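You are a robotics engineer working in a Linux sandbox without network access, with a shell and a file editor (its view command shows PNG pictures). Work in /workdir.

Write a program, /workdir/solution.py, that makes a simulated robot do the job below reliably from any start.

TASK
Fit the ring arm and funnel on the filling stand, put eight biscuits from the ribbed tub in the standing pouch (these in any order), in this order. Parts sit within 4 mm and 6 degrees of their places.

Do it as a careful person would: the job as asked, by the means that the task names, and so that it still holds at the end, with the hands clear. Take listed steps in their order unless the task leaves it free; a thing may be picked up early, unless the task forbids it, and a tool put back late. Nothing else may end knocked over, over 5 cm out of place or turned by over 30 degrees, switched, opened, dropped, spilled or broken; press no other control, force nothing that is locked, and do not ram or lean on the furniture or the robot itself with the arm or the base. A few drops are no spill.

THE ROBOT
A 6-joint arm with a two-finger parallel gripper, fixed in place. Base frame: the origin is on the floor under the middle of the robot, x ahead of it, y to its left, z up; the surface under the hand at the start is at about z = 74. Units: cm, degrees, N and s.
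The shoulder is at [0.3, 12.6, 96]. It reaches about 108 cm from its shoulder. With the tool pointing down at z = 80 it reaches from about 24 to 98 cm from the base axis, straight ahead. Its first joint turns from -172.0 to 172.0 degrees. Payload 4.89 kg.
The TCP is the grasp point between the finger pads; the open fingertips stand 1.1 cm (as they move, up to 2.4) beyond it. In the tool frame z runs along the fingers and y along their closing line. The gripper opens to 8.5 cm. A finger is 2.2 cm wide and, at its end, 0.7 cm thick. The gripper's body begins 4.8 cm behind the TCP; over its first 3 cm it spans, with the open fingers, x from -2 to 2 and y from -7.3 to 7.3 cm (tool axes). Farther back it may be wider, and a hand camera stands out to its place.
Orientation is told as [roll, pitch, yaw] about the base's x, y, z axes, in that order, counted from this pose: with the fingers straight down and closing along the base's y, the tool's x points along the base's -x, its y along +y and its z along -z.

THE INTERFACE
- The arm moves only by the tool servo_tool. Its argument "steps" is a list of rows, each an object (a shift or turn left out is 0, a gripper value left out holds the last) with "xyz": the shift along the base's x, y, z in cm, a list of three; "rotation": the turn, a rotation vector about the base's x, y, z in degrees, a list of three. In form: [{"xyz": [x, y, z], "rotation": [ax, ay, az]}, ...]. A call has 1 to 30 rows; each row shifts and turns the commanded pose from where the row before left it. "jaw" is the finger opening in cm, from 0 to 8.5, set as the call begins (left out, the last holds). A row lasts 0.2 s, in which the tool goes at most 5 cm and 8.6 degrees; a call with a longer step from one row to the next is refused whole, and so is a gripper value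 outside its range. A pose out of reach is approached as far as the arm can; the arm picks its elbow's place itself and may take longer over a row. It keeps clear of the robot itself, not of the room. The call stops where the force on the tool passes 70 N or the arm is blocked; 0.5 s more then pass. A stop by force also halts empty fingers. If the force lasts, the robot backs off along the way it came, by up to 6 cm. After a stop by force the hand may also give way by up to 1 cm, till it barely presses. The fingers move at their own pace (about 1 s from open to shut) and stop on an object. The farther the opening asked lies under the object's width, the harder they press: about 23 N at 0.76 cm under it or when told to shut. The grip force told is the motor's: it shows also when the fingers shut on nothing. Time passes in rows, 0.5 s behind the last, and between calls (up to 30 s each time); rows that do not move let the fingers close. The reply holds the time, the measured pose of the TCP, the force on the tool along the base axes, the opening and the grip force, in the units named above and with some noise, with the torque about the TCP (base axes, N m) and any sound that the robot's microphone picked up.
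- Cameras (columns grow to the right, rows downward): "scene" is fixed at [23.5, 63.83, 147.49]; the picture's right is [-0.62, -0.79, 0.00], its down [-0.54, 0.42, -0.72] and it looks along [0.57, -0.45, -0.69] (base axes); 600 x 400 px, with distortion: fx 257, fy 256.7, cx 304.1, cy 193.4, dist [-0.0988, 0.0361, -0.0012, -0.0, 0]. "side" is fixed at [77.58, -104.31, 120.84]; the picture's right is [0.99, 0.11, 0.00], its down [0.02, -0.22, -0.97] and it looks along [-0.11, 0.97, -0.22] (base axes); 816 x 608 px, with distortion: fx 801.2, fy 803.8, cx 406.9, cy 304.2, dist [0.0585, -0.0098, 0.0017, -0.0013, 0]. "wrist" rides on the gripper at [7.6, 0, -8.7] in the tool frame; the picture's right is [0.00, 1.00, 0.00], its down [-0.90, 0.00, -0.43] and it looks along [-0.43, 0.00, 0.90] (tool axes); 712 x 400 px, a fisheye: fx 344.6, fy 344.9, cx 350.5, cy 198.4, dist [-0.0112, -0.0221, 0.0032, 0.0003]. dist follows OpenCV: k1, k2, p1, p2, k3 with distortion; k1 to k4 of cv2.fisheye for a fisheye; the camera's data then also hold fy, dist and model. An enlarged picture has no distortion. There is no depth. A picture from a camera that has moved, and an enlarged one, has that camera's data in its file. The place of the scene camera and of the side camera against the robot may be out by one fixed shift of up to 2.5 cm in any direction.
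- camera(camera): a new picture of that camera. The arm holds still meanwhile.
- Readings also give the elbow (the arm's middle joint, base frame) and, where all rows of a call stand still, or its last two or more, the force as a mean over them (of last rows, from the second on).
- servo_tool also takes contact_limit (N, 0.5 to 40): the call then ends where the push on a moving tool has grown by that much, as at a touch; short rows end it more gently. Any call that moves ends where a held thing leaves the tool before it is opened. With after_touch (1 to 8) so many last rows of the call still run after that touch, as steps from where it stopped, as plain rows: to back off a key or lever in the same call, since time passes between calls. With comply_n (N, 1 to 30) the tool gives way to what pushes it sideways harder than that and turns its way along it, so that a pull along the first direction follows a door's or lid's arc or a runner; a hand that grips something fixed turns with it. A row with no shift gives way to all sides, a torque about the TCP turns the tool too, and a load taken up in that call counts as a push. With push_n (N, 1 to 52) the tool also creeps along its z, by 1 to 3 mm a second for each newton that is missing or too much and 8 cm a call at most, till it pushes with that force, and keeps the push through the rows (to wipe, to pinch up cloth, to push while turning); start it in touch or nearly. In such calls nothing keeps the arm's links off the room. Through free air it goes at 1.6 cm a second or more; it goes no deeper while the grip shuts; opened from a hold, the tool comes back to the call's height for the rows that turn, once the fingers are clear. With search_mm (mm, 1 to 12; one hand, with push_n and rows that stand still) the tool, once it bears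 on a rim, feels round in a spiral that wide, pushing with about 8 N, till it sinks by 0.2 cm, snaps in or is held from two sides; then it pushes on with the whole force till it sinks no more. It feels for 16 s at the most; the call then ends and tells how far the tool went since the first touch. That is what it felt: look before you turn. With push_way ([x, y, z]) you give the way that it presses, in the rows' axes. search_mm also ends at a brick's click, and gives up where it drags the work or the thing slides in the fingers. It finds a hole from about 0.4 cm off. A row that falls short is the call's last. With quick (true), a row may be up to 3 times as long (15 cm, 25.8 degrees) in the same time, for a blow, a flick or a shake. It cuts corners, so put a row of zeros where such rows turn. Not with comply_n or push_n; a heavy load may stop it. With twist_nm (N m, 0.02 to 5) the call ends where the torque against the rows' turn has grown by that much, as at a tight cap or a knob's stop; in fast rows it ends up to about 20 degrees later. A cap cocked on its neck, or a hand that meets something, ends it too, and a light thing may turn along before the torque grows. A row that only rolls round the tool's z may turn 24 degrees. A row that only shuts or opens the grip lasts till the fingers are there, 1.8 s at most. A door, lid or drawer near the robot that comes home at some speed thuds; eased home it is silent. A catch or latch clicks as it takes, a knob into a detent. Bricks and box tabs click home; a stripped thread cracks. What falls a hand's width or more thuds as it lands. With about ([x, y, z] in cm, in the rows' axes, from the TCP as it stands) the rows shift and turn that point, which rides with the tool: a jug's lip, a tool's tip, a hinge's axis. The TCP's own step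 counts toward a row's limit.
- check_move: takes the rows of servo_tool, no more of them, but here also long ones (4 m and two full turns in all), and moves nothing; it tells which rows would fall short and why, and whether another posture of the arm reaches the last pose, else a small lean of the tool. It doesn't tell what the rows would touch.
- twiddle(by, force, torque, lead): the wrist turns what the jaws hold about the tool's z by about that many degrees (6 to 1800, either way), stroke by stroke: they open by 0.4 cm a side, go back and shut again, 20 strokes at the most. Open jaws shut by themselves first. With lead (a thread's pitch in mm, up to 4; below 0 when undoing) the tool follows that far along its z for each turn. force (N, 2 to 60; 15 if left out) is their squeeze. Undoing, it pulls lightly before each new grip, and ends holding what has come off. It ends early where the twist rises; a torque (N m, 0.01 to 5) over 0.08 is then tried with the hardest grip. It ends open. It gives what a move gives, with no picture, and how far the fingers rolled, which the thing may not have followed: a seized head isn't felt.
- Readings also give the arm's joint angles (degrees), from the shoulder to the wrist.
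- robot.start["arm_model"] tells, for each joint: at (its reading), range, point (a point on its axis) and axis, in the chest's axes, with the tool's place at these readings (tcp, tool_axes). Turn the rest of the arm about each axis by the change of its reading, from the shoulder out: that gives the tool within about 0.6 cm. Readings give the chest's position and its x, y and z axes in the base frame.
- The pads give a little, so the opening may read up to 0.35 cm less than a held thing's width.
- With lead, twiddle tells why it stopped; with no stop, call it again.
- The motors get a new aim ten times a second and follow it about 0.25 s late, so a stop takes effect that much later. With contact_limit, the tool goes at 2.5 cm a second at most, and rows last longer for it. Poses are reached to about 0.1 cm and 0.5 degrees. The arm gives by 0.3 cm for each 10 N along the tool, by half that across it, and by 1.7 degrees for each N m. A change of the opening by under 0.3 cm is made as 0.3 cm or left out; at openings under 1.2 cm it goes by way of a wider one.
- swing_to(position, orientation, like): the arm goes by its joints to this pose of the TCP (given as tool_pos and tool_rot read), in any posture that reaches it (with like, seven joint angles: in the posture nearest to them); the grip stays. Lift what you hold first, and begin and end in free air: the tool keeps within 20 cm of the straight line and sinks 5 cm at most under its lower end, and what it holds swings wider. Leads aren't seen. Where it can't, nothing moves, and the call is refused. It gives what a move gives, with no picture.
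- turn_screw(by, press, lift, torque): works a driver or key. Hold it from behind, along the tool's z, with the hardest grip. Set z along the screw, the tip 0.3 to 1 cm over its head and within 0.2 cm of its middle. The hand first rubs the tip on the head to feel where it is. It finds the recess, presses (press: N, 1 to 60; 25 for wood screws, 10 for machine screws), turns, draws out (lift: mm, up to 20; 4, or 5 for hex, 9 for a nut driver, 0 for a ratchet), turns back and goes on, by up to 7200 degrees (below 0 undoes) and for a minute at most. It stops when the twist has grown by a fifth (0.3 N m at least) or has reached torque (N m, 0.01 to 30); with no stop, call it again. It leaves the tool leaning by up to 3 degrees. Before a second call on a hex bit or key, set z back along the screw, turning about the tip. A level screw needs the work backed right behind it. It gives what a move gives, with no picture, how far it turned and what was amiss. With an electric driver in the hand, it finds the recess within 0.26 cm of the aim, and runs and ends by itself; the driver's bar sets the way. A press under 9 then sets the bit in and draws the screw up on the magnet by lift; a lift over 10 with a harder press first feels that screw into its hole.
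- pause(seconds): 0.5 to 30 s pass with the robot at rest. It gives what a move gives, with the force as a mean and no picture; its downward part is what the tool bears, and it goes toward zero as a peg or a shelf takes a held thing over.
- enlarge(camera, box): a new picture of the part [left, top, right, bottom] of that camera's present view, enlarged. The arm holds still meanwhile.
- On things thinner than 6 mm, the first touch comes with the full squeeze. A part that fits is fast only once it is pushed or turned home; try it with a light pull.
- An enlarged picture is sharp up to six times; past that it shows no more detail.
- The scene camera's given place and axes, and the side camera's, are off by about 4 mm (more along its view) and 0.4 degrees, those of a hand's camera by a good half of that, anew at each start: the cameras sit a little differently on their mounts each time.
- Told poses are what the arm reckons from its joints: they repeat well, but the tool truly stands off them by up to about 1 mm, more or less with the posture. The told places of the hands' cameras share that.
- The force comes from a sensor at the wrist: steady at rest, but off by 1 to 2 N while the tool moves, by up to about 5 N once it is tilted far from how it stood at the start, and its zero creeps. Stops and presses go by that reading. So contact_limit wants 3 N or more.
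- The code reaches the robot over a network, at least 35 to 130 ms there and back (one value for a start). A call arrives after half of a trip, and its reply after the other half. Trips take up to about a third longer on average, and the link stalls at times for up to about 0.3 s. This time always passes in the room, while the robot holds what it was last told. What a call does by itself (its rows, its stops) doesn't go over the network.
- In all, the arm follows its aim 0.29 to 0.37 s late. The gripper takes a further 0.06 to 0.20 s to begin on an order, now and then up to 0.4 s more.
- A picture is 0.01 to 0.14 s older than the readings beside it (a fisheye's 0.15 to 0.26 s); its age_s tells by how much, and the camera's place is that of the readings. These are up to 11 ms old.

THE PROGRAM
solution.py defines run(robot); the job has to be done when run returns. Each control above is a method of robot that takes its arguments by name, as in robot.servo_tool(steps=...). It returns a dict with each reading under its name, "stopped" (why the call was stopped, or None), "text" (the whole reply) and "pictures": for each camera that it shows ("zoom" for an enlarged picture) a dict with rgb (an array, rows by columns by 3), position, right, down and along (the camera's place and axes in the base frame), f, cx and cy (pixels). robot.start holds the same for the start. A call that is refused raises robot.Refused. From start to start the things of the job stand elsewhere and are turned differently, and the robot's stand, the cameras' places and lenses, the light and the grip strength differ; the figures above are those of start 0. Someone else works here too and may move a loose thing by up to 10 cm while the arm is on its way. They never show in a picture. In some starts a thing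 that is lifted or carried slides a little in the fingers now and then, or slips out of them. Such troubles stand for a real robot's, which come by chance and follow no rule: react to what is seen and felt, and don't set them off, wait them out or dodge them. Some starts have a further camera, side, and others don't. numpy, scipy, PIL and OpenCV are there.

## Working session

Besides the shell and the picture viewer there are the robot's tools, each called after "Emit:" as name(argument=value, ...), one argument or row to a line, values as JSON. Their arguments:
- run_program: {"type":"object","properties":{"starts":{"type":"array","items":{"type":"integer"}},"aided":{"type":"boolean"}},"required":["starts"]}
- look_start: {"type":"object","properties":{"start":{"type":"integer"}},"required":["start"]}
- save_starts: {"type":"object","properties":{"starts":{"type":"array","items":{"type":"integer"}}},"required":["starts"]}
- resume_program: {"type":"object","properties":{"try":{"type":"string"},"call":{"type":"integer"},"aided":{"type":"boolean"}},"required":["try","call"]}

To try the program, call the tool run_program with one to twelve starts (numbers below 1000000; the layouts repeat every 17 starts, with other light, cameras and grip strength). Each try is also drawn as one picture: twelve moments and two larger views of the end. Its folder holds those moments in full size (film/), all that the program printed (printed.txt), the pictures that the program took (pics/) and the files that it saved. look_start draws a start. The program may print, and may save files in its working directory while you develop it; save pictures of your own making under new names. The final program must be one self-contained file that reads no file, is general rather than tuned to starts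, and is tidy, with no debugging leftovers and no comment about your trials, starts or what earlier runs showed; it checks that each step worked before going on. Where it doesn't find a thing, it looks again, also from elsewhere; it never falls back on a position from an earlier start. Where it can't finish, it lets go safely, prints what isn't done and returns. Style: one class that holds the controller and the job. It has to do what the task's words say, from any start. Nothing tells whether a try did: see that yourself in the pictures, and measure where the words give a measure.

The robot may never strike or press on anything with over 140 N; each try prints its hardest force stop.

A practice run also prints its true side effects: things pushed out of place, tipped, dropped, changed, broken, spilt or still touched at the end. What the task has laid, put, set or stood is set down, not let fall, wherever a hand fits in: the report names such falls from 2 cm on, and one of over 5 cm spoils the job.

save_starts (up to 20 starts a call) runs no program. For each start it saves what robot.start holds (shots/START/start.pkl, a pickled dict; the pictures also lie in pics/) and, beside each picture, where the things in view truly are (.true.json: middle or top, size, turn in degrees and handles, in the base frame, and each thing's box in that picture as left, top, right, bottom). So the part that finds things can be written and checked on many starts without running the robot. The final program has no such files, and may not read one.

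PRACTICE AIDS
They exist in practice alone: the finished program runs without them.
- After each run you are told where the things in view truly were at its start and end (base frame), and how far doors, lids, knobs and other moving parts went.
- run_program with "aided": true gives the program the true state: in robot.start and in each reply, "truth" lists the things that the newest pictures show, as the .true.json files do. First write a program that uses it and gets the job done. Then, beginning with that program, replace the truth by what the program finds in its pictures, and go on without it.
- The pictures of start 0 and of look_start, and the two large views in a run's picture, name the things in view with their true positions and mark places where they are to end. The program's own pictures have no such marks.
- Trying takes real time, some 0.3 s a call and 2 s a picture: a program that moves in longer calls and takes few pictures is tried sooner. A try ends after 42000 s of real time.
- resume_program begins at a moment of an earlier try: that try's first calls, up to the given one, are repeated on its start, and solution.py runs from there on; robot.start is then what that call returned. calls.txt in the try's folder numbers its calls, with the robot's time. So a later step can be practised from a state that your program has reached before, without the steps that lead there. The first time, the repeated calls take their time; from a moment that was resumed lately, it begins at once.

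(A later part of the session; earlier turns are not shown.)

```bash
cd /workdir && sed -n 431,800p solution.py
```

```text
    def snap(self, target=None, radius=None):
        """A picture from the hand's camera, enlarged around the target where that helps."""
        self.reading = self.robot.pause(seconds=0.5)
        if target is not None:
            lens = self.robot.start["pictures"]["wrist"]
            roll, pitch, yaw = self.robot.start["tool_rot"]
            position, rotation = self.tool
            change = rotation * turn(yaw, pitch, roll).inv()
            view = dict(lens, position=position + rotation.apply(CAMERA),
                        **{axis: change.apply(lens[axis]) for axis in ("right", "down", "along")})
            half = lens["f"] * np.arctan(radius / np.linalg.norm(target - view["position"]))
            size = np.array(np.shape(lens["rgb"])[1::-1])
            if half < size.min() / 2:
                middle = np.clip(self.project(view, target), half, size - half)
                part = [int(value) for value in (*(middle - half), *(middle + half))]
                return self.robot.enlarge(camera="wrist", box=part)["pictures"]["zoom"]
        return self.robot.camera(camera="wrist")["pictures"]["wrist"]

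    def look_down(self, target, radius, yaw, sight=14.0, height=CLEAR):
        """A picture of the target, seen at the given angle from the vertical."""
        back = np.tan(np.radians(sight)) * (height + CAMERA[2] - target[2]) + CAMERA[0]
        self.travel(level(target - back * heading(yaw), height), turn(yaw), jaw=8.5)
        return self.snap(target, radius)

    def seek(self, model, height, turns, confirm, **options):
        """Scan the table from one lookout after another till `confirm` accepts a find."""
        for lookout in LOOKOUTS:
            if lookout not in self.surveys:
                self.travel(np.array(lookout, float), turn(0), jaw=8.5)
                self.surveys[lookout] = self.snap()
            middle = np.array([lookout[0] + 15, lookout[1], TABLE + height, 0, 0, 0])
            find = confirm(*self.scan(self.surveys[lookout], model, middle, 40, turns, **options))
            if find is not None:
                return find
        return None

    def search(self, name, *how, **options):
        find = self.seek(*how, **options)
        self.require(find is not None, f"the {name} is not to be seen")
        return find

    # ------------------------------------------------------------------ the stand

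    def at(self, ahead, left, height=0.0):
        """A point told from the pouch's place on the stand: towards the post, to the left, up."""
        return place(self.stand, [ahead - ARM_LENGTH, left, height])

    def about_stand(self, point):
        """How far a point lies from the pouch's place: towards the post, and to the left."""
        return turn(-self.facing()).apply(point[:3] - self.at(0, 0))[:2]

    def facing(self, yaw=0.0):
        return nearest(self.stand[5], 0) + yaw

    def home(self):
        """The pose of the pouch under the funnel."""
        return np.r_[self.at(0, 0, PLATE_TOP), 0, 0, self.facing()]

    def find_stand(self):
        """Locate the stand, and calibrate the hand's camera on it from two opposite sides."""
        def confirm(pose, score):
            if score < 0.6:
                return None
            inset = PLATE[:, :3].mean(axis=0)
            middle = place(pose, inset)
            above = self.look_down(middle, 22, 0, sight=16, height=CLEAR + 12)
            sides = [np.r_[middle - turn(yaw).apply(inset), 0, 0, yaw]
                     for yaw in pose[5] + np.arange(0, 360, 90)]
            sides = [self.fit([above], PLATE, side, [2, 2, 0, 0, 0, 10], 1.2)[0] for side in sides]
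            black = COLLAR[:, :3] - 0.3 * COLLAR[:, 3:6]
            darkness = [np.nan_to_num(self.sample(above, DARK, self.project(
                above, place(side, black)[None])), nan=-9).mean() for side in sides]
            pose = sides[int(np.argmax(darkness))]
            collar = place(pose, COLLAR_TOP * UP)
            pictures = [self.look_down(collar, 11, bearing(collar - self.hub) + yaw, sight=1)
                        for yaw in (90, -90)]
            state, agree = self.fit(pictures, STAND, pose, [2, 2, 0, 0, 0, 10], 0.8, True)
            return state if agree > 0.65 else None

        state = self.search("filling stand", PLATE, 0, range(0, 90, 4), confirm)
        self.stand, self.bias = state[:6], state[6:]
        self.pouch = self.home()

    def close_in(self, model, pose, slack, grip, heights, jaw, pictures=()):
        """Come down on a thing in stages, measuring it anew at each."""
        pictures = list(pictures)
        for height in heights:
            position, rotation = grip(pose)
            stage = position + height * rotation.apply(UP), rotation
            if height == heights[0]:
                self.travel(*stage, jaw=jaw)
            else:
                self.move(stage)
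            pictures.append(self.snap(place(pose, model[:, :3].mean(axis=0)), 11))
            self.require(self.fit(pictures[-1:], model, pose, slack, 0.5)[1] > 0.4,
                         "the part is no longer where it was seen")
            pose = self.fit(pictures, model, pose, slack, 0.5)[0]
        self.straddle(*grip(pose))

    def straddle(self, position, rotation):
        """Lower the open fingers round a thing."""
        if self.move((position, rotation), step=1, touch=8):
            self.require(self.tool[0][2] < position[2] + 0.5, "the fingers met something")
            self.shift(0.25 * UP)

    # ------------------------------------------------------------------ the ring arm

    def find_ring_arm(self):
        def confirm(pose, score):
            if score < 0.5:
                return None
            picture = self.look_down(place(pose, RING_ARM_MIDDLE), 15, 0)
            pose = self.scan(picture, RING_ARM, pose, 12, range(0, 360, 4), 0.3)[0]
            leans = [(0, 0), (0.6, -6), (-0.7, 0), (-0.7, 6), (-0.7, 12), (1.2, -12)]
            pose = max((self.scan(picture, RING_ARM, pose + [0, 0, rise, 0, pitch, 0], 1.5,
                                  range(-8, 9, 2), 0.2) for rise, pitch in leans),
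                       key=lambda find: find[1])[0]
            pose, agree = self.fit([picture], RING_ARM, pose, [2, 2, 1, 8, 8, 10], 0.5)
            return (pose, [picture]) if agree > 0.55 else None

        return self.search("ring arm", RING_ARM, 4, range(0, 360, 4), confirm, cell=0.3)

    def socket_grip(self, pose):
        """The hand along the socket, its camera over the ring."""
        return self.within_twist(place(pose, 0.7 * UP), attitude(pose))

    def socket_over_post(self, height):
        """The tool pose that holds the socket's top over the post, as it sits in the hand."""
        position, rotation = self.tool
        guess = np.r_[position - 0.7 * UP, rotation.as_euler("xyz", degrees=True)]
        held, agree = self.fit([self.snap()], RING_ARM, guess, [0.3, 0.3, 0.5, 1, 5, 1], 0.5)
        self.require(agree > 0.3, "the ring arm sits askew in the hand")
        change = turn(self.facing()) * attitude(held).inv()
        return place(self.stand, height * UP) + change.apply(position - held[:3]), change * rotation

    def ring_arm_on_stand(self):
        """The ring arm's pose, if it is on the post, and whether that is its place."""
        seat = np.r_[place(self.stand, (COLLAR_TOP + SOCKET_HEIGHT) * UP), 0, 0, self.facing()]
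        middle = place(seat, RING_ARM_MIDDLE)
        pictures = [self.look_down(middle, 9.5, self.facing(yaw), 16) for yaw in (0, -90)]
        pose, agree = self.fit(pictures, RING_ARM, seat, [1, 1, 1, 4, 4, 4], 0.5)
        if agree < 0.4:
            return None, False
        return pose, (np.linalg.norm(place(pose, RING_ARM_MIDDLE) - middle) < 0.38
                      and np.abs(pose - seat)[3:].max() < 5)

    def fit_ring_arm(self):
        pose, seated = self.ring_arm_on_stand() if "ring arm" in self.fitted else (None, False)
        if seated:
            return
        pose, pictures = self.find_ring_arm() if pose is None else (pose, [])
        self.close_in(RING_ARM, pose, [1, 1, 1, 8, 8, 8], self.socket_grip, (16, 5), 4.5, pictures)
        self.grasp(2.1, 2.8)
        self.shift(5 * UP, step=1.5)
        hover = POST_TOP + SOCKET_HEIGHT + 1.2
        self.travel(place(self.stand, (hover + 2.5) * UP), turn(self.facing()), step=3.5)
        self.move(self.socket_over_post(hover), step=1)
        seat = self.tool[0][2] - hover + COLLAR_TOP + SOCKET_HEIGHT
        self.shift((seat - 0.6 - self.tool[0][2]) * UP, step=0.4, touch=8)
        if self.tool[0][2] < seat + 4.5:
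            self.shift((seat - 0.9 - self.tool[0][2]) * UP, step=0.3, touch=20)
        if self.tool[0][2] > seat + 1.2:
            self.reading = self.robot.servo_tool(steps=[{"xyz": [0, 0, 0]}] * 5, push_n=12,
                                                 search_mm=6)
            self.shift((seat - 0.6 - self.tool[0][2]) * UP, step=0.4, touch=15)
            self.require(self.tool[0][2] < seat + 1.2, "the socket does not go on the post")
        self.release(4.5)
        self.fitted.add("ring arm")
        self.require(self.ring_arm_on_stand()[1], "the ring arm is not in its place")

    # ------------------------------------------------------------------ the funnel

    def rim_grip(self, pose):
        return pose[:3] - 6.3 * heading(self.facing()) + 0.8 * UP, turn(self.facing(-90))

    def upright_funnel(self):
        """The pose of the funnel's rim, if it stands on the table."""
        def confirm(pose, score):
            if score < 0.65:
                return None
            picture = self.look_down(pose[:3], 14, self.facing(-90))
            pose = self.scan(picture, FUNNEL, pose, 12, cell=0.3)[0]
            pose, agree = self.fit([picture], FUNNEL, pose, [2, 2, 0, 0, 0, 0])
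            return pose if agree > 0.5 else None

        return self.seek(FUNNEL, FUNNEL_HEIGHT, (0,), confirm)

    def toppled_funnel(self):
        """The pose of the funnel's rim as it lies on its side; by the wall it is seen aslant."""
        def confirm(pose, score):
            if score < 0.7:
                return None
            sight = max(1, 2.2 * (self.about_stand(pose)[0] + 12 - WALL))
            picture = self.look_down(pose[:3], 16, 0, sight)
            pose[4] = TOPPLED_TILT
            for model, least, enough in ((FUNNEL_MOUTH, 0, 0.6), (FUNNEL_BACK, 0.62, 0.45)):
                found, score = self.scan(picture, model, pose, 10, range(0, 360, 4), 0.3)
                found, agree = self.fit([picture], model, found, [2, 2, 0.3, 0, 2, 10])
                if score > least and agree > enough:
                    return found
            return None

        return self.search("funnel", FUNNEL_BLOT, TOPPLED_HEIGHT, (0,), confirm, cell=2,
                           allowed=lambda points: np.hypot(*(points[:, :2] - self.tub[:2]).T) > 12)

    def room_at_rim(self, pose, side):
        """How far a hand at that side of the toppled funnel keeps from post, leaflet and wall."""
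        over = place(pose, [0, 6.35 * side, 0]) + 11 * UP
        ahead, left = self.about_stand(over)
        return min(gap(over, self.stand) - 12, np.hypot(max(0, 15 - ahead), max(0, left - 10)) - 8,
                   WALL - ahead - 8, self.spare_reach(over, turn(0)))

    def pull_funnel_clear(self, pose):
        """Take the toppled funnel by its spout, and lay it down in the open."""
        position, rotation = self.within_twist(place(pose, [-0.8, 0, -7.6]),
                                               attitude(pose) * turn(0, -90))
        self.travel(position + rotation.apply(9 * UP), rotation, jaw=8.5)
        self.straddle(position, rotation)
        self.grasp(5, 7)
        spot = level(position + self.at(18, 24) - pose[:3], position[2])
        self.move((position + 1.5 * UP, rotation), (spot + 1.5 * UP, rotation), step=1.5)
        self.move((spot, rotation), step=0.5, touch=5)
        self.release(8.5)
        self.shift(rotation.apply(9 * UP), step=2)
        self.surveys = {}

    def reach_toppled_funnel(self):
        """Straddle the rim where it runs upward; gives the tool pose that seats it from there."""
        def grip(pose):
            rotation = attitude(pose) * turn(0, -TOPPLED_TILT)
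            tips = place(pose, [1.4, 6.35 * side, -0.7])
            return self.within_twist(tips + rotation.apply(2.4 * UP), rotation)

        pose = self.toppled_funnel()
        if max(self.room_at_rim(pose, side) for side in (1, -1)) < 0:
            self.pull_funnel_clear(pose)
            pose = self.toppled_funnel()
        side = max((1, -1), key=lambda side: self.room_at_rim(pose, side))
        position, rotation = grip(pose)
        self.travel(position + 10 * UP, rotation, jaw=3.5)
        self.straddle(position, rotation)
        return grip(np.r_[self.at(0, 0, FUNNEL_SEAT), 0, 0, self.facing(45 * side - 45)])

    def funnel_on_stand(self):
        """The funnel's pose, if it is in the ring, and whether that is its place."""
        seat = np.r_[self.at(0, 0, FUNNEL_SEAT), 0, 0, 0]
        pictures = [self.look_down(seat[:3], 9, self.facing(yaw), 20, CLEAR + 3)
                    for yaw in (-90, 0)]
        pose, agree = self.fit(pictures, FUNNEL, seat, [1, 1, 1, 5, 5, 0])
        if agree < 0.3:
            return None, False
        return pose, np.linalg.norm((pose - seat)[:3]) < 0.38 and np.hypot(*pose[3:5]) < 5

    def fit_funnel(self):
        pose, seated = self.funnel_on_stand() if "funnel" in self.fitted else (None, False)
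        if seated:
            return
        pose = self.upright_funnel() if pose is None else pose
        if pose is None:
            position, rotation = self.reach_toppled_funnel()
        else:
            self.close_in(FUNNEL, pose, [1, 1, 0.3, 0, 0, 0], self.rim_grip, (5,), 3)
            position, rotation = self.rim_grip(self.at(0, 0, FUNNEL_SEAT))
        self.grasp(0.12, 0.9)
        self.shift(4 * UP, step=1)
        over = position[2] + (12 if pose is None else 9.5)
        self.travel(level(position, over), rotation, clear=over, step=3)
        self.move((position + 4 * UP, rotation), step=3)
        self.move((position - 1.5 * UP, rotation), step=0.4, touch=5)
        self.release(2.5)
        self.fitted.add("funnel")
        self.shift(3 * UP, step=2)
        self.require(self.funnel_on_stand()[1], "the funnel is not in its place")

    # ------------------------------------------------------------------ the pouch

    def find_standing_pouch(self):
        """Measure the standing pouch from two sides: by its label, or from behind by its film."""
        pictures, pose = [], self.pouch * [1, 1, 1, 0, 0, 1]
        if abs(nearest(pose[5] - self.facing(), 0)) < 45:
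            model, enough, pitch, rise, asides = POUCH_FRONT, 0.62, -25, 19, (35, -15, 10, 50, -35)
        else:
            model, enough, pitch, rise, asides = POUCH_BACK, 0.55, 50, 25, (185, 205, 170, 195, 220)
        for aside in asides:
            target = place(pose, [-3.45, 0, 6.2])
            rotation = turn(pose[5] + nearest(aside, 0, 180), pitch)
            position = target - 23 * heading(pose[5] + aside) + rise * UP - rotation.apply(CAMERA)
            if gap(position, self.home()) < 12.5 or self.spare_reach(position, rotation) < 2:
                continue
            self.travel(position, rotation, jaw=8.5)
            picture = self.snap(target, 15)
            found, score = self.scan(picture, model, pose, 14, range(-40, 41, 8), 0.3)
            if score < enough:
                continue
            pictures = pictures[-1:] * (gap(found, pose) < 2) + [picture]
            slack = [2, 2, 1, 3, 3, 10] if len(pictures) == 2 else [2, 2, 0, 0, 0, 10]
            pose, agree = self.fit(pictures, model, found, slack, 0.6)
            if len(pictures) == 2 and agree > 0.5:
                self.pouch = pose
                return pose
        raise RuntimeError("the standing pouch is not to be seen")

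    def lift_pouch(self):
        """Take the standing pouch by the lip of its label wall; only the pads go in."""
        pose = self.find_standing_pouch()
        lip, rotation = place(pose, [-3.9, 0, POUCH_LENGTH + 0.7]), turn(pose[5] - 90)
        self.travel(lip + 4 * UP, rotation, jaw=3.5)
        self.move((lip, rotation), step=1.5)
        self.grasp(0.07, 0.5)
        self.move((level(lip, TABLE + 20.5), rotation), step=1)

    def set_pouch_aside(self):
        """No hand fits between funnel and pouch, so the pouch is filled beside the stand."""
        self.tub = self.find_tub()
        ring = self.search("ring arm", RING_ARM, 4, range(0, 360, 4),
                           lambda pose, score: pose if score > 0.55 else None, cell=0.3)
        others = [(self.tub, 11), (ring, 9), (place(ring, [-ARM_LENGTH, 0, 0]), 7)]
        spot = max((self.at(-13, left) for left in range(-4, 2)),
                   key=lambda point: min(gap(point, other) - size for other, size in others))
        self.lift_pouch()
        lip, rotation = spot - 3.4 * heading(self.facing()), turn(self.facing(-90))
        self.move((lip + 20 * UP, rotation), step=1.5, swing=5)
        self.move((lip + (POUCH_LENGTH + 0.7) * UP, rotation), step=0.7)
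        self.release(3)
        self.pouch = np.r_[spot, 0, 0, self.facing()]
        self.shift(4 * UP, step=2)

    def bed(self):
        """Where the pouch's bottom edge lies for filling, and the way its mouth points."""
        foot, yaw = self.at(12.7, 15), self.facing(69)
        while (yaw < self.facing(90)
               and self.spare_reach(foot + 23 * heading(yaw) + 3.7 * UP, turn(yaw, 72)) < 3.5):
            yaw += 1
        return foot, yaw

    @staticmethod
    def lip_grip(foot, yaw, tilt):
        """The tool pose that holds the upper lip of a pouch tilted about its bottom edge."""
        thickness = np.interp(tilt, [70, 90], [7.1, 5.6])
        rotation = turn(yaw, np.interp(tilt, [0, 50, 90], [0, 50, 70])) * turn(-90)
        lip = foot + turn(yaw, tilt).apply([-thickness, 0, POUCH_LENGTH - 0.9])
        return lip + rotation.apply(1.6 * UP), rotation

    def foot(self):
        """Where the bottom edge of the lying pouch touches the table."""
        return level(place(self.pouch, [-0.6, 0, 0]), TABLE)

    def viewpoint(self):
        return self.foot() + 23 * heading(self.pouch[5]) + 16 * UP, turn(self.pouch[5], 42)

    def find_lying_pouch(self, *route):
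        """Measure the lying pouch from over its mouth; gives the picture."""
        for rise in (0, 8):
            position, rotation = self.viewpoint()
            self.follow(*route, (position + rise * UP, rotation), step=4)
            route = ()
            picture = self.snap(place(self.pouch, [10, 0, 0]), 12 + rise)
            guess = self.pouch * [1, 1, 1, 0, 0, 1]
            pose, score = self.scan(picture, LYING_POUCH, guess, 13, range(-40, 41, 4), 0.3)
            if score > 0.5:
                self.pouch = self.fit([picture], LYING_POUCH, pose, [2, 2, 0, 5, 0, 10])[0]
                return picture
        raise RuntimeError("the lying pouch is not to be seen")

    def last_seen_lying(self):
        return self.pouch[2] > TABLE + 2

    def pouch_lies(self):
        """Look for the pouch on its bed."""
        before, (foot, yaw) = self.pouch, self.bed()
```

```bash
cd /workdir && sed -n 801,1200p solution.py
```

```text
        self.pouch = np.r_[foot + LYING_AXIS * UP, 0, 0, yaw]
        try:
            self.find_lying_pouch()
        except RuntimeError:
            self.pouch = before
        return self.pouch is not before

    def leave_pouch_lying(self):
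        self.release(2.5)
        self.shift(4 * heading(self.bed()[1]), step=2)
        self.require(self.pouch_lies(), "the pouch does not lie on its bed")

    def lay_pouch(self):
        if self.failures and self.pouch_lies():
            return
        foot, yaw = self.bed()
        self.lift_pouch()
        rotation = turn(self.facing(-90))
        arc = [self.lip_grip(foot + 6.2 * max(0, 1 - tilt / 50) * heading(yaw), yaw, tilt)
               for tilt in range(0, 91, 5)]
        detour = [(self.at(-15, 17, 21), rotation), (self.at(3, 18, 21), rotation)]
        self.move(*detour * (gap(self.pouch, foot) > 12), (arc[0][0] + 3.3 * UP, arc[0][1]),
                  step=2, swing=5)
        self.move(*arc, step=1.5, swing=6)
        self.leave_pouch_lying()

    def raise_mouth(self):
        """Lift the lying pouch by its upper lip, so that the biscuits slide to its bottom."""
        if self.aloft():
            self.find_lying_pouch()
        foot, yaw = self.foot(), self.pouch[5]
        bed, bed_yaw = self.bed()
        lip, rotation = self.lip_grip(foot, yaw, 90)
        out = heading(yaw)
        self.move((lip + 5 * out + 3 * UP, rotation), (lip + 3 * out, rotation), (lip, rotation),
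                  step=2, jaw=3.5)
        self.grasp(0.07, 0.5)
        shares = [(tilt, min(1, (90 - tilt) / 50)) for tilt in range(85, 24, -5)]
        self.move(*[self.lip_grip(foot + share * (bed - foot), yaw + share * (bed_yaw - yaw), tilt)
                    for tilt, share in shares], step=2, swing=6)

    def tip_pouch(self):
        self.raise_mouth()
        foot, yaw = self.bed()
        self.move(*[self.lip_grip(foot, yaw, tilt) for tilt in range(30, 91, 5)], step=2, swing=6)
        self.leave_pouch_lying()

    def stand_pouch_up(self):
        """The full pouch hangs aslant from its lip, and rights itself as it is set down."""
        lies = self.pouch_lies() if self.failures else self.last_seen_lying()
        if lies:
            self.raise_mouth()
            foot, yaw = self.bed()
            out, rotation = heading(yaw), turn(yaw - 90)
            self.pouch = np.r_[foot + 2.1 * out, 0, 0, yaw]
            way = (2, 19.5), (3, 19.2), (3, 17), (2, 16.4), (-0.6, 16.2)
            self.move(*[(foot + ahead * out + height * UP, rotation) for ahead, height in way],
                      step=0.7, swing=4)
            self.release(3)
            self.shift(4 * UP, step=2)
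        self.find_standing_pouch()

    def pouch_at_home(self):
        return (gap(self.pouch, self.home()) < 2.5
                and abs(nearest(self.pouch[5] - self.facing(), 0)) < 22)

    def return_pouch(self):
        """Carry the pouch by a side seam, which leaves its mouth free to pass under the funnel."""
        self.stand_pouch_up()
        if self.pouch_at_home():
            return
        height = 10                     # of the pinch: well over the biscuits
        side, rotation = heading(self.pouch[5] + 90), turn(self.pouch[5] - 90, -40)
        seam = level(place(self.pouch, [0, 6.9, height]), TABLE + height)
        self.travel(seam + 7 * side + 6 * UP, rotation, jaw=8.5)
        self.move((seam, rotation), step=2)
        self.grasp(0.07, 0.6)
        left = np.dot(seam - self.at(0, 0), heading(self.facing(90)))
        way = [(seam + np.interp(left, [16, 20], [0, 2.5]) * UP, rotation)]
        rotation = turn(self.facing(-83), -44)
        way += [(self.at(*point) + height * UP, rotation)
                for point in ((7, 25, 3), (1, 21.5, 2), (-0.5, 19, 1.4), (-0.5, 17.5, 0.7))
                if point[1] < left + 3]
        way.append((self.at(-0.5, 7.7, height + 0.7 * (left > 16)), rotation))
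        self.move(*way, step=0.5, swing=2.5)
        self.release(8.5)
        self.move((self.at(0, 16.5, 14), rotation), step=1.5)
        self.pouch = self.home()
        self.find_standing_pouch()
        self.require(self.pouch_at_home(), "the pouch is not under the funnel")

    # ------------------------------------------------------------------ the biscuits

    def find_tub(self):
        """The tub's pose, taken the way round that keeps the hand's camera off the funnel."""
        pose = self.search("tub", TUB, 0, self.facing(-90) + np.arange(-90, 90, 4),
                           lambda pose, score: pose if score > 0.65 else None)
        room = min(gap(place(pose, [x - 9.5, y, 0]), self.home()) for x, y in SLOTS)
        return pose if room > 5.5 else pose + [0, 0, 0, 0, 0, 180]

    def route(self):
        """Low tool poses round the front of the stand, from the pouch to the tub."""
        way = (8, 22, 16, 45), (-10, 13, 13, 0), (-14.5, 0, 12, 0), (-12, -13, 12.5, -15)
        return [(self.at(*point), turn(self.facing(yaw))) for *point, yaw in way]

    def biscuit_along_slot(self, picture, slot):
        """How far the biscuit stands from its slot's middle; its far end shows against a wall."""
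        along, across = np.arange(9, 35) / 10, np.linspace(-0.7, 0.5, 13)
        strip = self.patch(picture, GREY, self.tub, slot[0] + along, slot[1] + across, 2.3)
        grey = np.sort(strip, axis=0)[-3]
        return along[2 + np.nan_to_num(grey[:-4] - grey[4:]).argmax()] - 2.4

    def take_biscuit(self):
        """Pull a biscuit from the next slot of the tub that holds one."""
        route = self.route()
        for _ in SLOTS:
            slot = self.slots[0]
            self.follow(*route, (place(self.tub, [*slot, 12.5]), turn(self.tub[5])))
            route = ()
            self.set_jaw(0)             # a part stroke repeats only after a full one
            self.set_jaw(2.8)
            picture = self.snap()
            pose = self.scan(picture, TUB, self.tub, 2, range(-6, 7, 2), 0.3)[0]
            pose, agree = self.fit([picture], TUB, pose, [2, 2, 0, 0, 0, 10])
            self.require(agree > 0.4, "the tub is no longer where it was seen")
            self.tub = pose
            along = self.biscuit_along_slot(picture, slot)
            grip, rotation = place(pose, [slot[0] + along, slot[1], 5.0]), turn(pose[5])
            self.move((grip + 3 * UP, rotation), step=2.5)
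            self.slots.append(self.slots.pop(0))
            if not self.move((grip, rotation), step=1, touch=6):
                self.set_jaw(next(jaw for most, jaw in PINCHES if self.strength < most))
                if self.holding() and 0.3 < self.reading["grip_width"] < 1.1:
                    self.trail = [self.tool]
                    self.shift(6.8 * UP, step=2)
                    return
                self.set_jaw(2.8)
            self.shift(5 * UP, step=2)
        raise RuntimeError("the tub is empty")

    def in_the_open(self, points, ruled_out):
        """Which points lie near the biscuits' route, but clear of stand, tub and pouch."""
        def within(pose, x0, x1, y0, y1):
            x, y, _ = turn(-pose[5]).apply(points - pose[:3]).T
            return (x0 < x) & (x < x1) & (y0 < y) & (y < y1)

        home = self.home()
        pouch = (-2, POUCH_LENGTH, -7, 7) if self.last_seen_lying() else (-7, 7, -8.5, 8.5)
        taken = [within(home, -7, 13, -8, 8), within(self.tub, -8.5, 8.5, -10, 10),
                 within(self.pouch, *pouch),
                 *[within(pose, -2.5, 2.5, -2.5, 2.5) for pose in ruled_out]]
        near = within(home, -22, 12, -36, 40) | within(home, 12, 36, 12, 42)
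        return near & ~np.any(taken, axis=0)

    def find_stray(self):
        """Where and how to take a biscuit that has got away, if its striped face is seen."""
        ruled_out, self.surveys = [], {}

        def confirm(pose, score):
            if score < 0.5:
                return None
            ruled_out.append(pose)
            picture = self.look_down(pose[:3], 6, 0, sight=5)
            pose, score = self.scan(picture, BISCUIT, pose, 3,
                                    allowed=lambda points: self.in_the_open(points, []))
            steps = np.linspace(-1.2, 1.2, 25)
            face = self.patch(picture, LIGHT, pose, steps, steps)
            if score > 0.4 and np.median(np.hypot(*np.gradient(face))) > 0.15:
                spot = self.fit([picture], BISCUIT, pose, [1, 1, 0, 0, 0, 0])[0][:3]
                return spot, self.stray_yaw(picture, spot)
            return None

        for _ in range(2):
            stray = self.seek(BISCUIT, 0.6, (0,), confirm,
                              allowed=lambda points: self.in_the_open(points, ruled_out))
            if stray is not None:
                return stray
        return None

    def stray_yaw(self, picture, spot):
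        """The way to lean the hand so that it has room and both fingers find level ground."""
        def ground(yaw, near, far):
            return self.patch(picture, LIGHT, np.r_[level(spot, TABLE), 0, 0, yaw],
                              np.linspace(near, far, 8), np.linspace(-1.3, 1.3, 8))

        def fault(yaw):
            body = spot + 11 * heading(yaw)
            room = min(self.spare_reach(spot + 7 * UP, turn(yaw, 40)) - 2,
                       gap(body, self.home()) - 14, gap(body, self.at(24, -4)) - 22,
                       gap(spot + 4 * heading(yaw), place(self.pouch, [8, 0, 0])) - 11)
            uneven = np.nanmean([np.abs(ground(yaw + side, 2.6, 4.8) - around) > 0.25
                                 for side in (90, -90)])
            return max(0, -room) + 4 * uneven + abs(yaw - straight) / 900

        around = np.nanmedian([ground(yaw, 2.6, 3) for yaw in range(0, 360, 45)])
        straight = self.untwisted(spot, turn(0))
        return min(straight + np.arange(-150, 151, 10), key=fault)

    def touch_down(self, spot, yaw, **options):
        """Bring the leaning hand down to just over the table, at a flat biscuit's place."""
        self.travel(spot + 0.5 * heading(yaw) + 5.4 * UP, turn(yaw, 40), **options)
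        self.require(self.shift(-5.5 * UP, step=0.4, touch=5), "the table is not to be felt")
        self.shift(0.25 * UP)

    def take_stray(self, spot, yaw):
        """Take a flat biscuit edge to edge, closing by steps till it is held."""
        self.touch_down(spot, yaw, jaw=6.6)
        for opening in np.arange(4.7, 3.2, -0.35):
            self.set_jaw(float(opening))
            if self.reading["finger_force"] > 9:
                break
        self.require(self.holding(), "the fingers missed the biscuit")
        self.trail = [self.tool]
        self.travel(level(self.tool[0], CLEAR), self.tool[1])

    def at_mouth(self, out, height, pitch, roll):
        """A tool pose told from the lower lip of the lying pouch."""
        yaw = self.pouch[5]
        position = self.foot() + (POUCH_LENGTH + out) * heading(yaw) + height * UP
        return position, turn(yaw, pitch) * turn(-roll)

    def load_in_mouth(self, picture):
        """The area that biscuits darken just inside the lying pouch's mouth."""
        grid = np.arange(9.5, 15.5, 0.1), np.arange(-5, 5, 0.1), -1.2
        shade = sum(self.patch(picture, channel, self.pouch, *grid) for channel in (GREY, DARK))
        return 0.01 * np.sum(shade > np.nanmedian(shade) + 0.25)

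    def insert(self, *way):
        """The biscuit goes in flat, clear of both lips, and is let go on the lower wall."""
        load = self.load_in_mouth(self.find_lying_pouch(*self.route()[::-1]))
        near, through, inside, out = (self.at_mouth(*pose) for pose in way)
        self.move(near, step=3)
        self.move(through, inside, step=1.2)
        self.release(self.reading["grip_width"] + 1.2)
        self.unseen = True
        self.move(out, step=1.2)
        gain = self.load_in_mouth(self.find_lying_pouch()) - load
        self.require(gain > 0.8, "the biscuit does not show in the pouch")
        self.unseen = False

    def add_stray(self, stray):
        self.take_stray(*stray)
        self.insert((7, 6, 66, 0), (1.5, 3.7, 66, 0), (-1.5, 3.2, 70, 0), (6, 3.8, 70, 0))

    def add_biscuit(self):
        unseen, self.unseen = self.unseen, False
        if self.failures:
            self.tub = self.find_tub()
            stray = self.find_stray()
            if stray is not None:
                self.add_stray(stray)
                return
            if unseen:                  # it is deep in the pouch, or gather_strays will find it
                return
        self.take_biscuit()
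        self.insert((7.5, 6.6, 63, 90), (2, 3.4, 63, 90), (-1, 3.2, 72, 30), (6, 3.4, 72, 30))

    def gather_strays(self):
        """With the pouch upright, look for biscuits that have stayed behind, and put them in."""
        foot, yaw = self.bed()
        for _ in range(BISCUITS):
            self.stand_pouch_up()
            stray = self.find_stray()
            if stray is None:
                return
            self.take_stray(*stray)
            self.touch_down(foot + (POUCH_LENGTH + 5) * heading(yaw) + 0.6 * UP, yaw)
            self.release(6.6)
            self.lay_pouch()
            stray = self.find_stray()
            self.require(stray is not None, "the biscuit is no longer where it was laid")
            self.add_stray(stray)
        raise RuntimeError("biscuits still lie on the table")

    # ------------------------------------------------------------------ the job

    def works(self, name, action):
        try:
            action()
        except (RuntimeError, ValueError, self.robot.Refused) as trouble:
            print(f"Trouble ({name}): {trouble}")
            return False
        return True

    def attempt(self, name, step):
        """Try a step till it works, letting go after each failure; tells whether it did."""
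        for self.failures in range(TRIES):
            if self.works(name, step):
                return True
            if not any(self.works("let go", self.withdraw) for _ in range(3)):
                break
        return False

    def work_through(self, steps):
        """Take the steps in their order; gives those that are left undone."""
        while steps and self.attempt(*steps[0]):
            steps = steps[1:]
        return steps

    def run(self):
        opening = [("find the stand", self.find_stand),
                   ("set the pouch aside", self.set_pouch_aside),
                   ("fit the ring arm", self.fit_ring_arm),
                   ("fit the funnel", self.fit_funnel),
                   ("lay the pouch down", self.lay_pouch)]
        filling = [("put biscuit 1 in", self.add_biscuit)]
        for number in range(2, BISCUITS + 1):
            filling += [(f"make room for biscuit {number}", self.tip_pouch),
                        (f"put biscuit {number} in", self.add_biscuit)]
        filling.append(("see that no biscuit has stayed behind", self.gather_strays))
        closing = [("put the pouch back", self.return_pouch),
                   ("see that the funnel still sits", self.fit_funnel)]
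        undone = self.work_through(opening + filling + closing)
        if undone and undone[0] in filling and self.aloft():
            undone = undone[:-len(closing)] + self.work_through(closing)
        if self.aloft():
            self.works("leave", lambda: self.travel(np.array(LOOKOUTS[0], float), turn(0)))
        print("Not done: " + "; ".join(name for name, _ in undone) if undone else "Done.")


def run(robot):
    PouchFiller(robot).run()
```

```bash
cd /workdir && grep -c -i "dbg" solution.py; awk 'length>100' solution.py | wc -l; grep -n "open(\|truth\|pickle" solution.py; cp solution.py final_115.py; python3 -m pyflakes solution.py 2>&1 | head
```

```text
0
0
941:    def in_the_open(self, points, ruled_out):
965:                                    allowed=lambda points: self.in_the_open(points, []))
975:                              allowed=lambda points: self.in_the_open(points, ruled_out))
python3.13: No module named pyflakes
```

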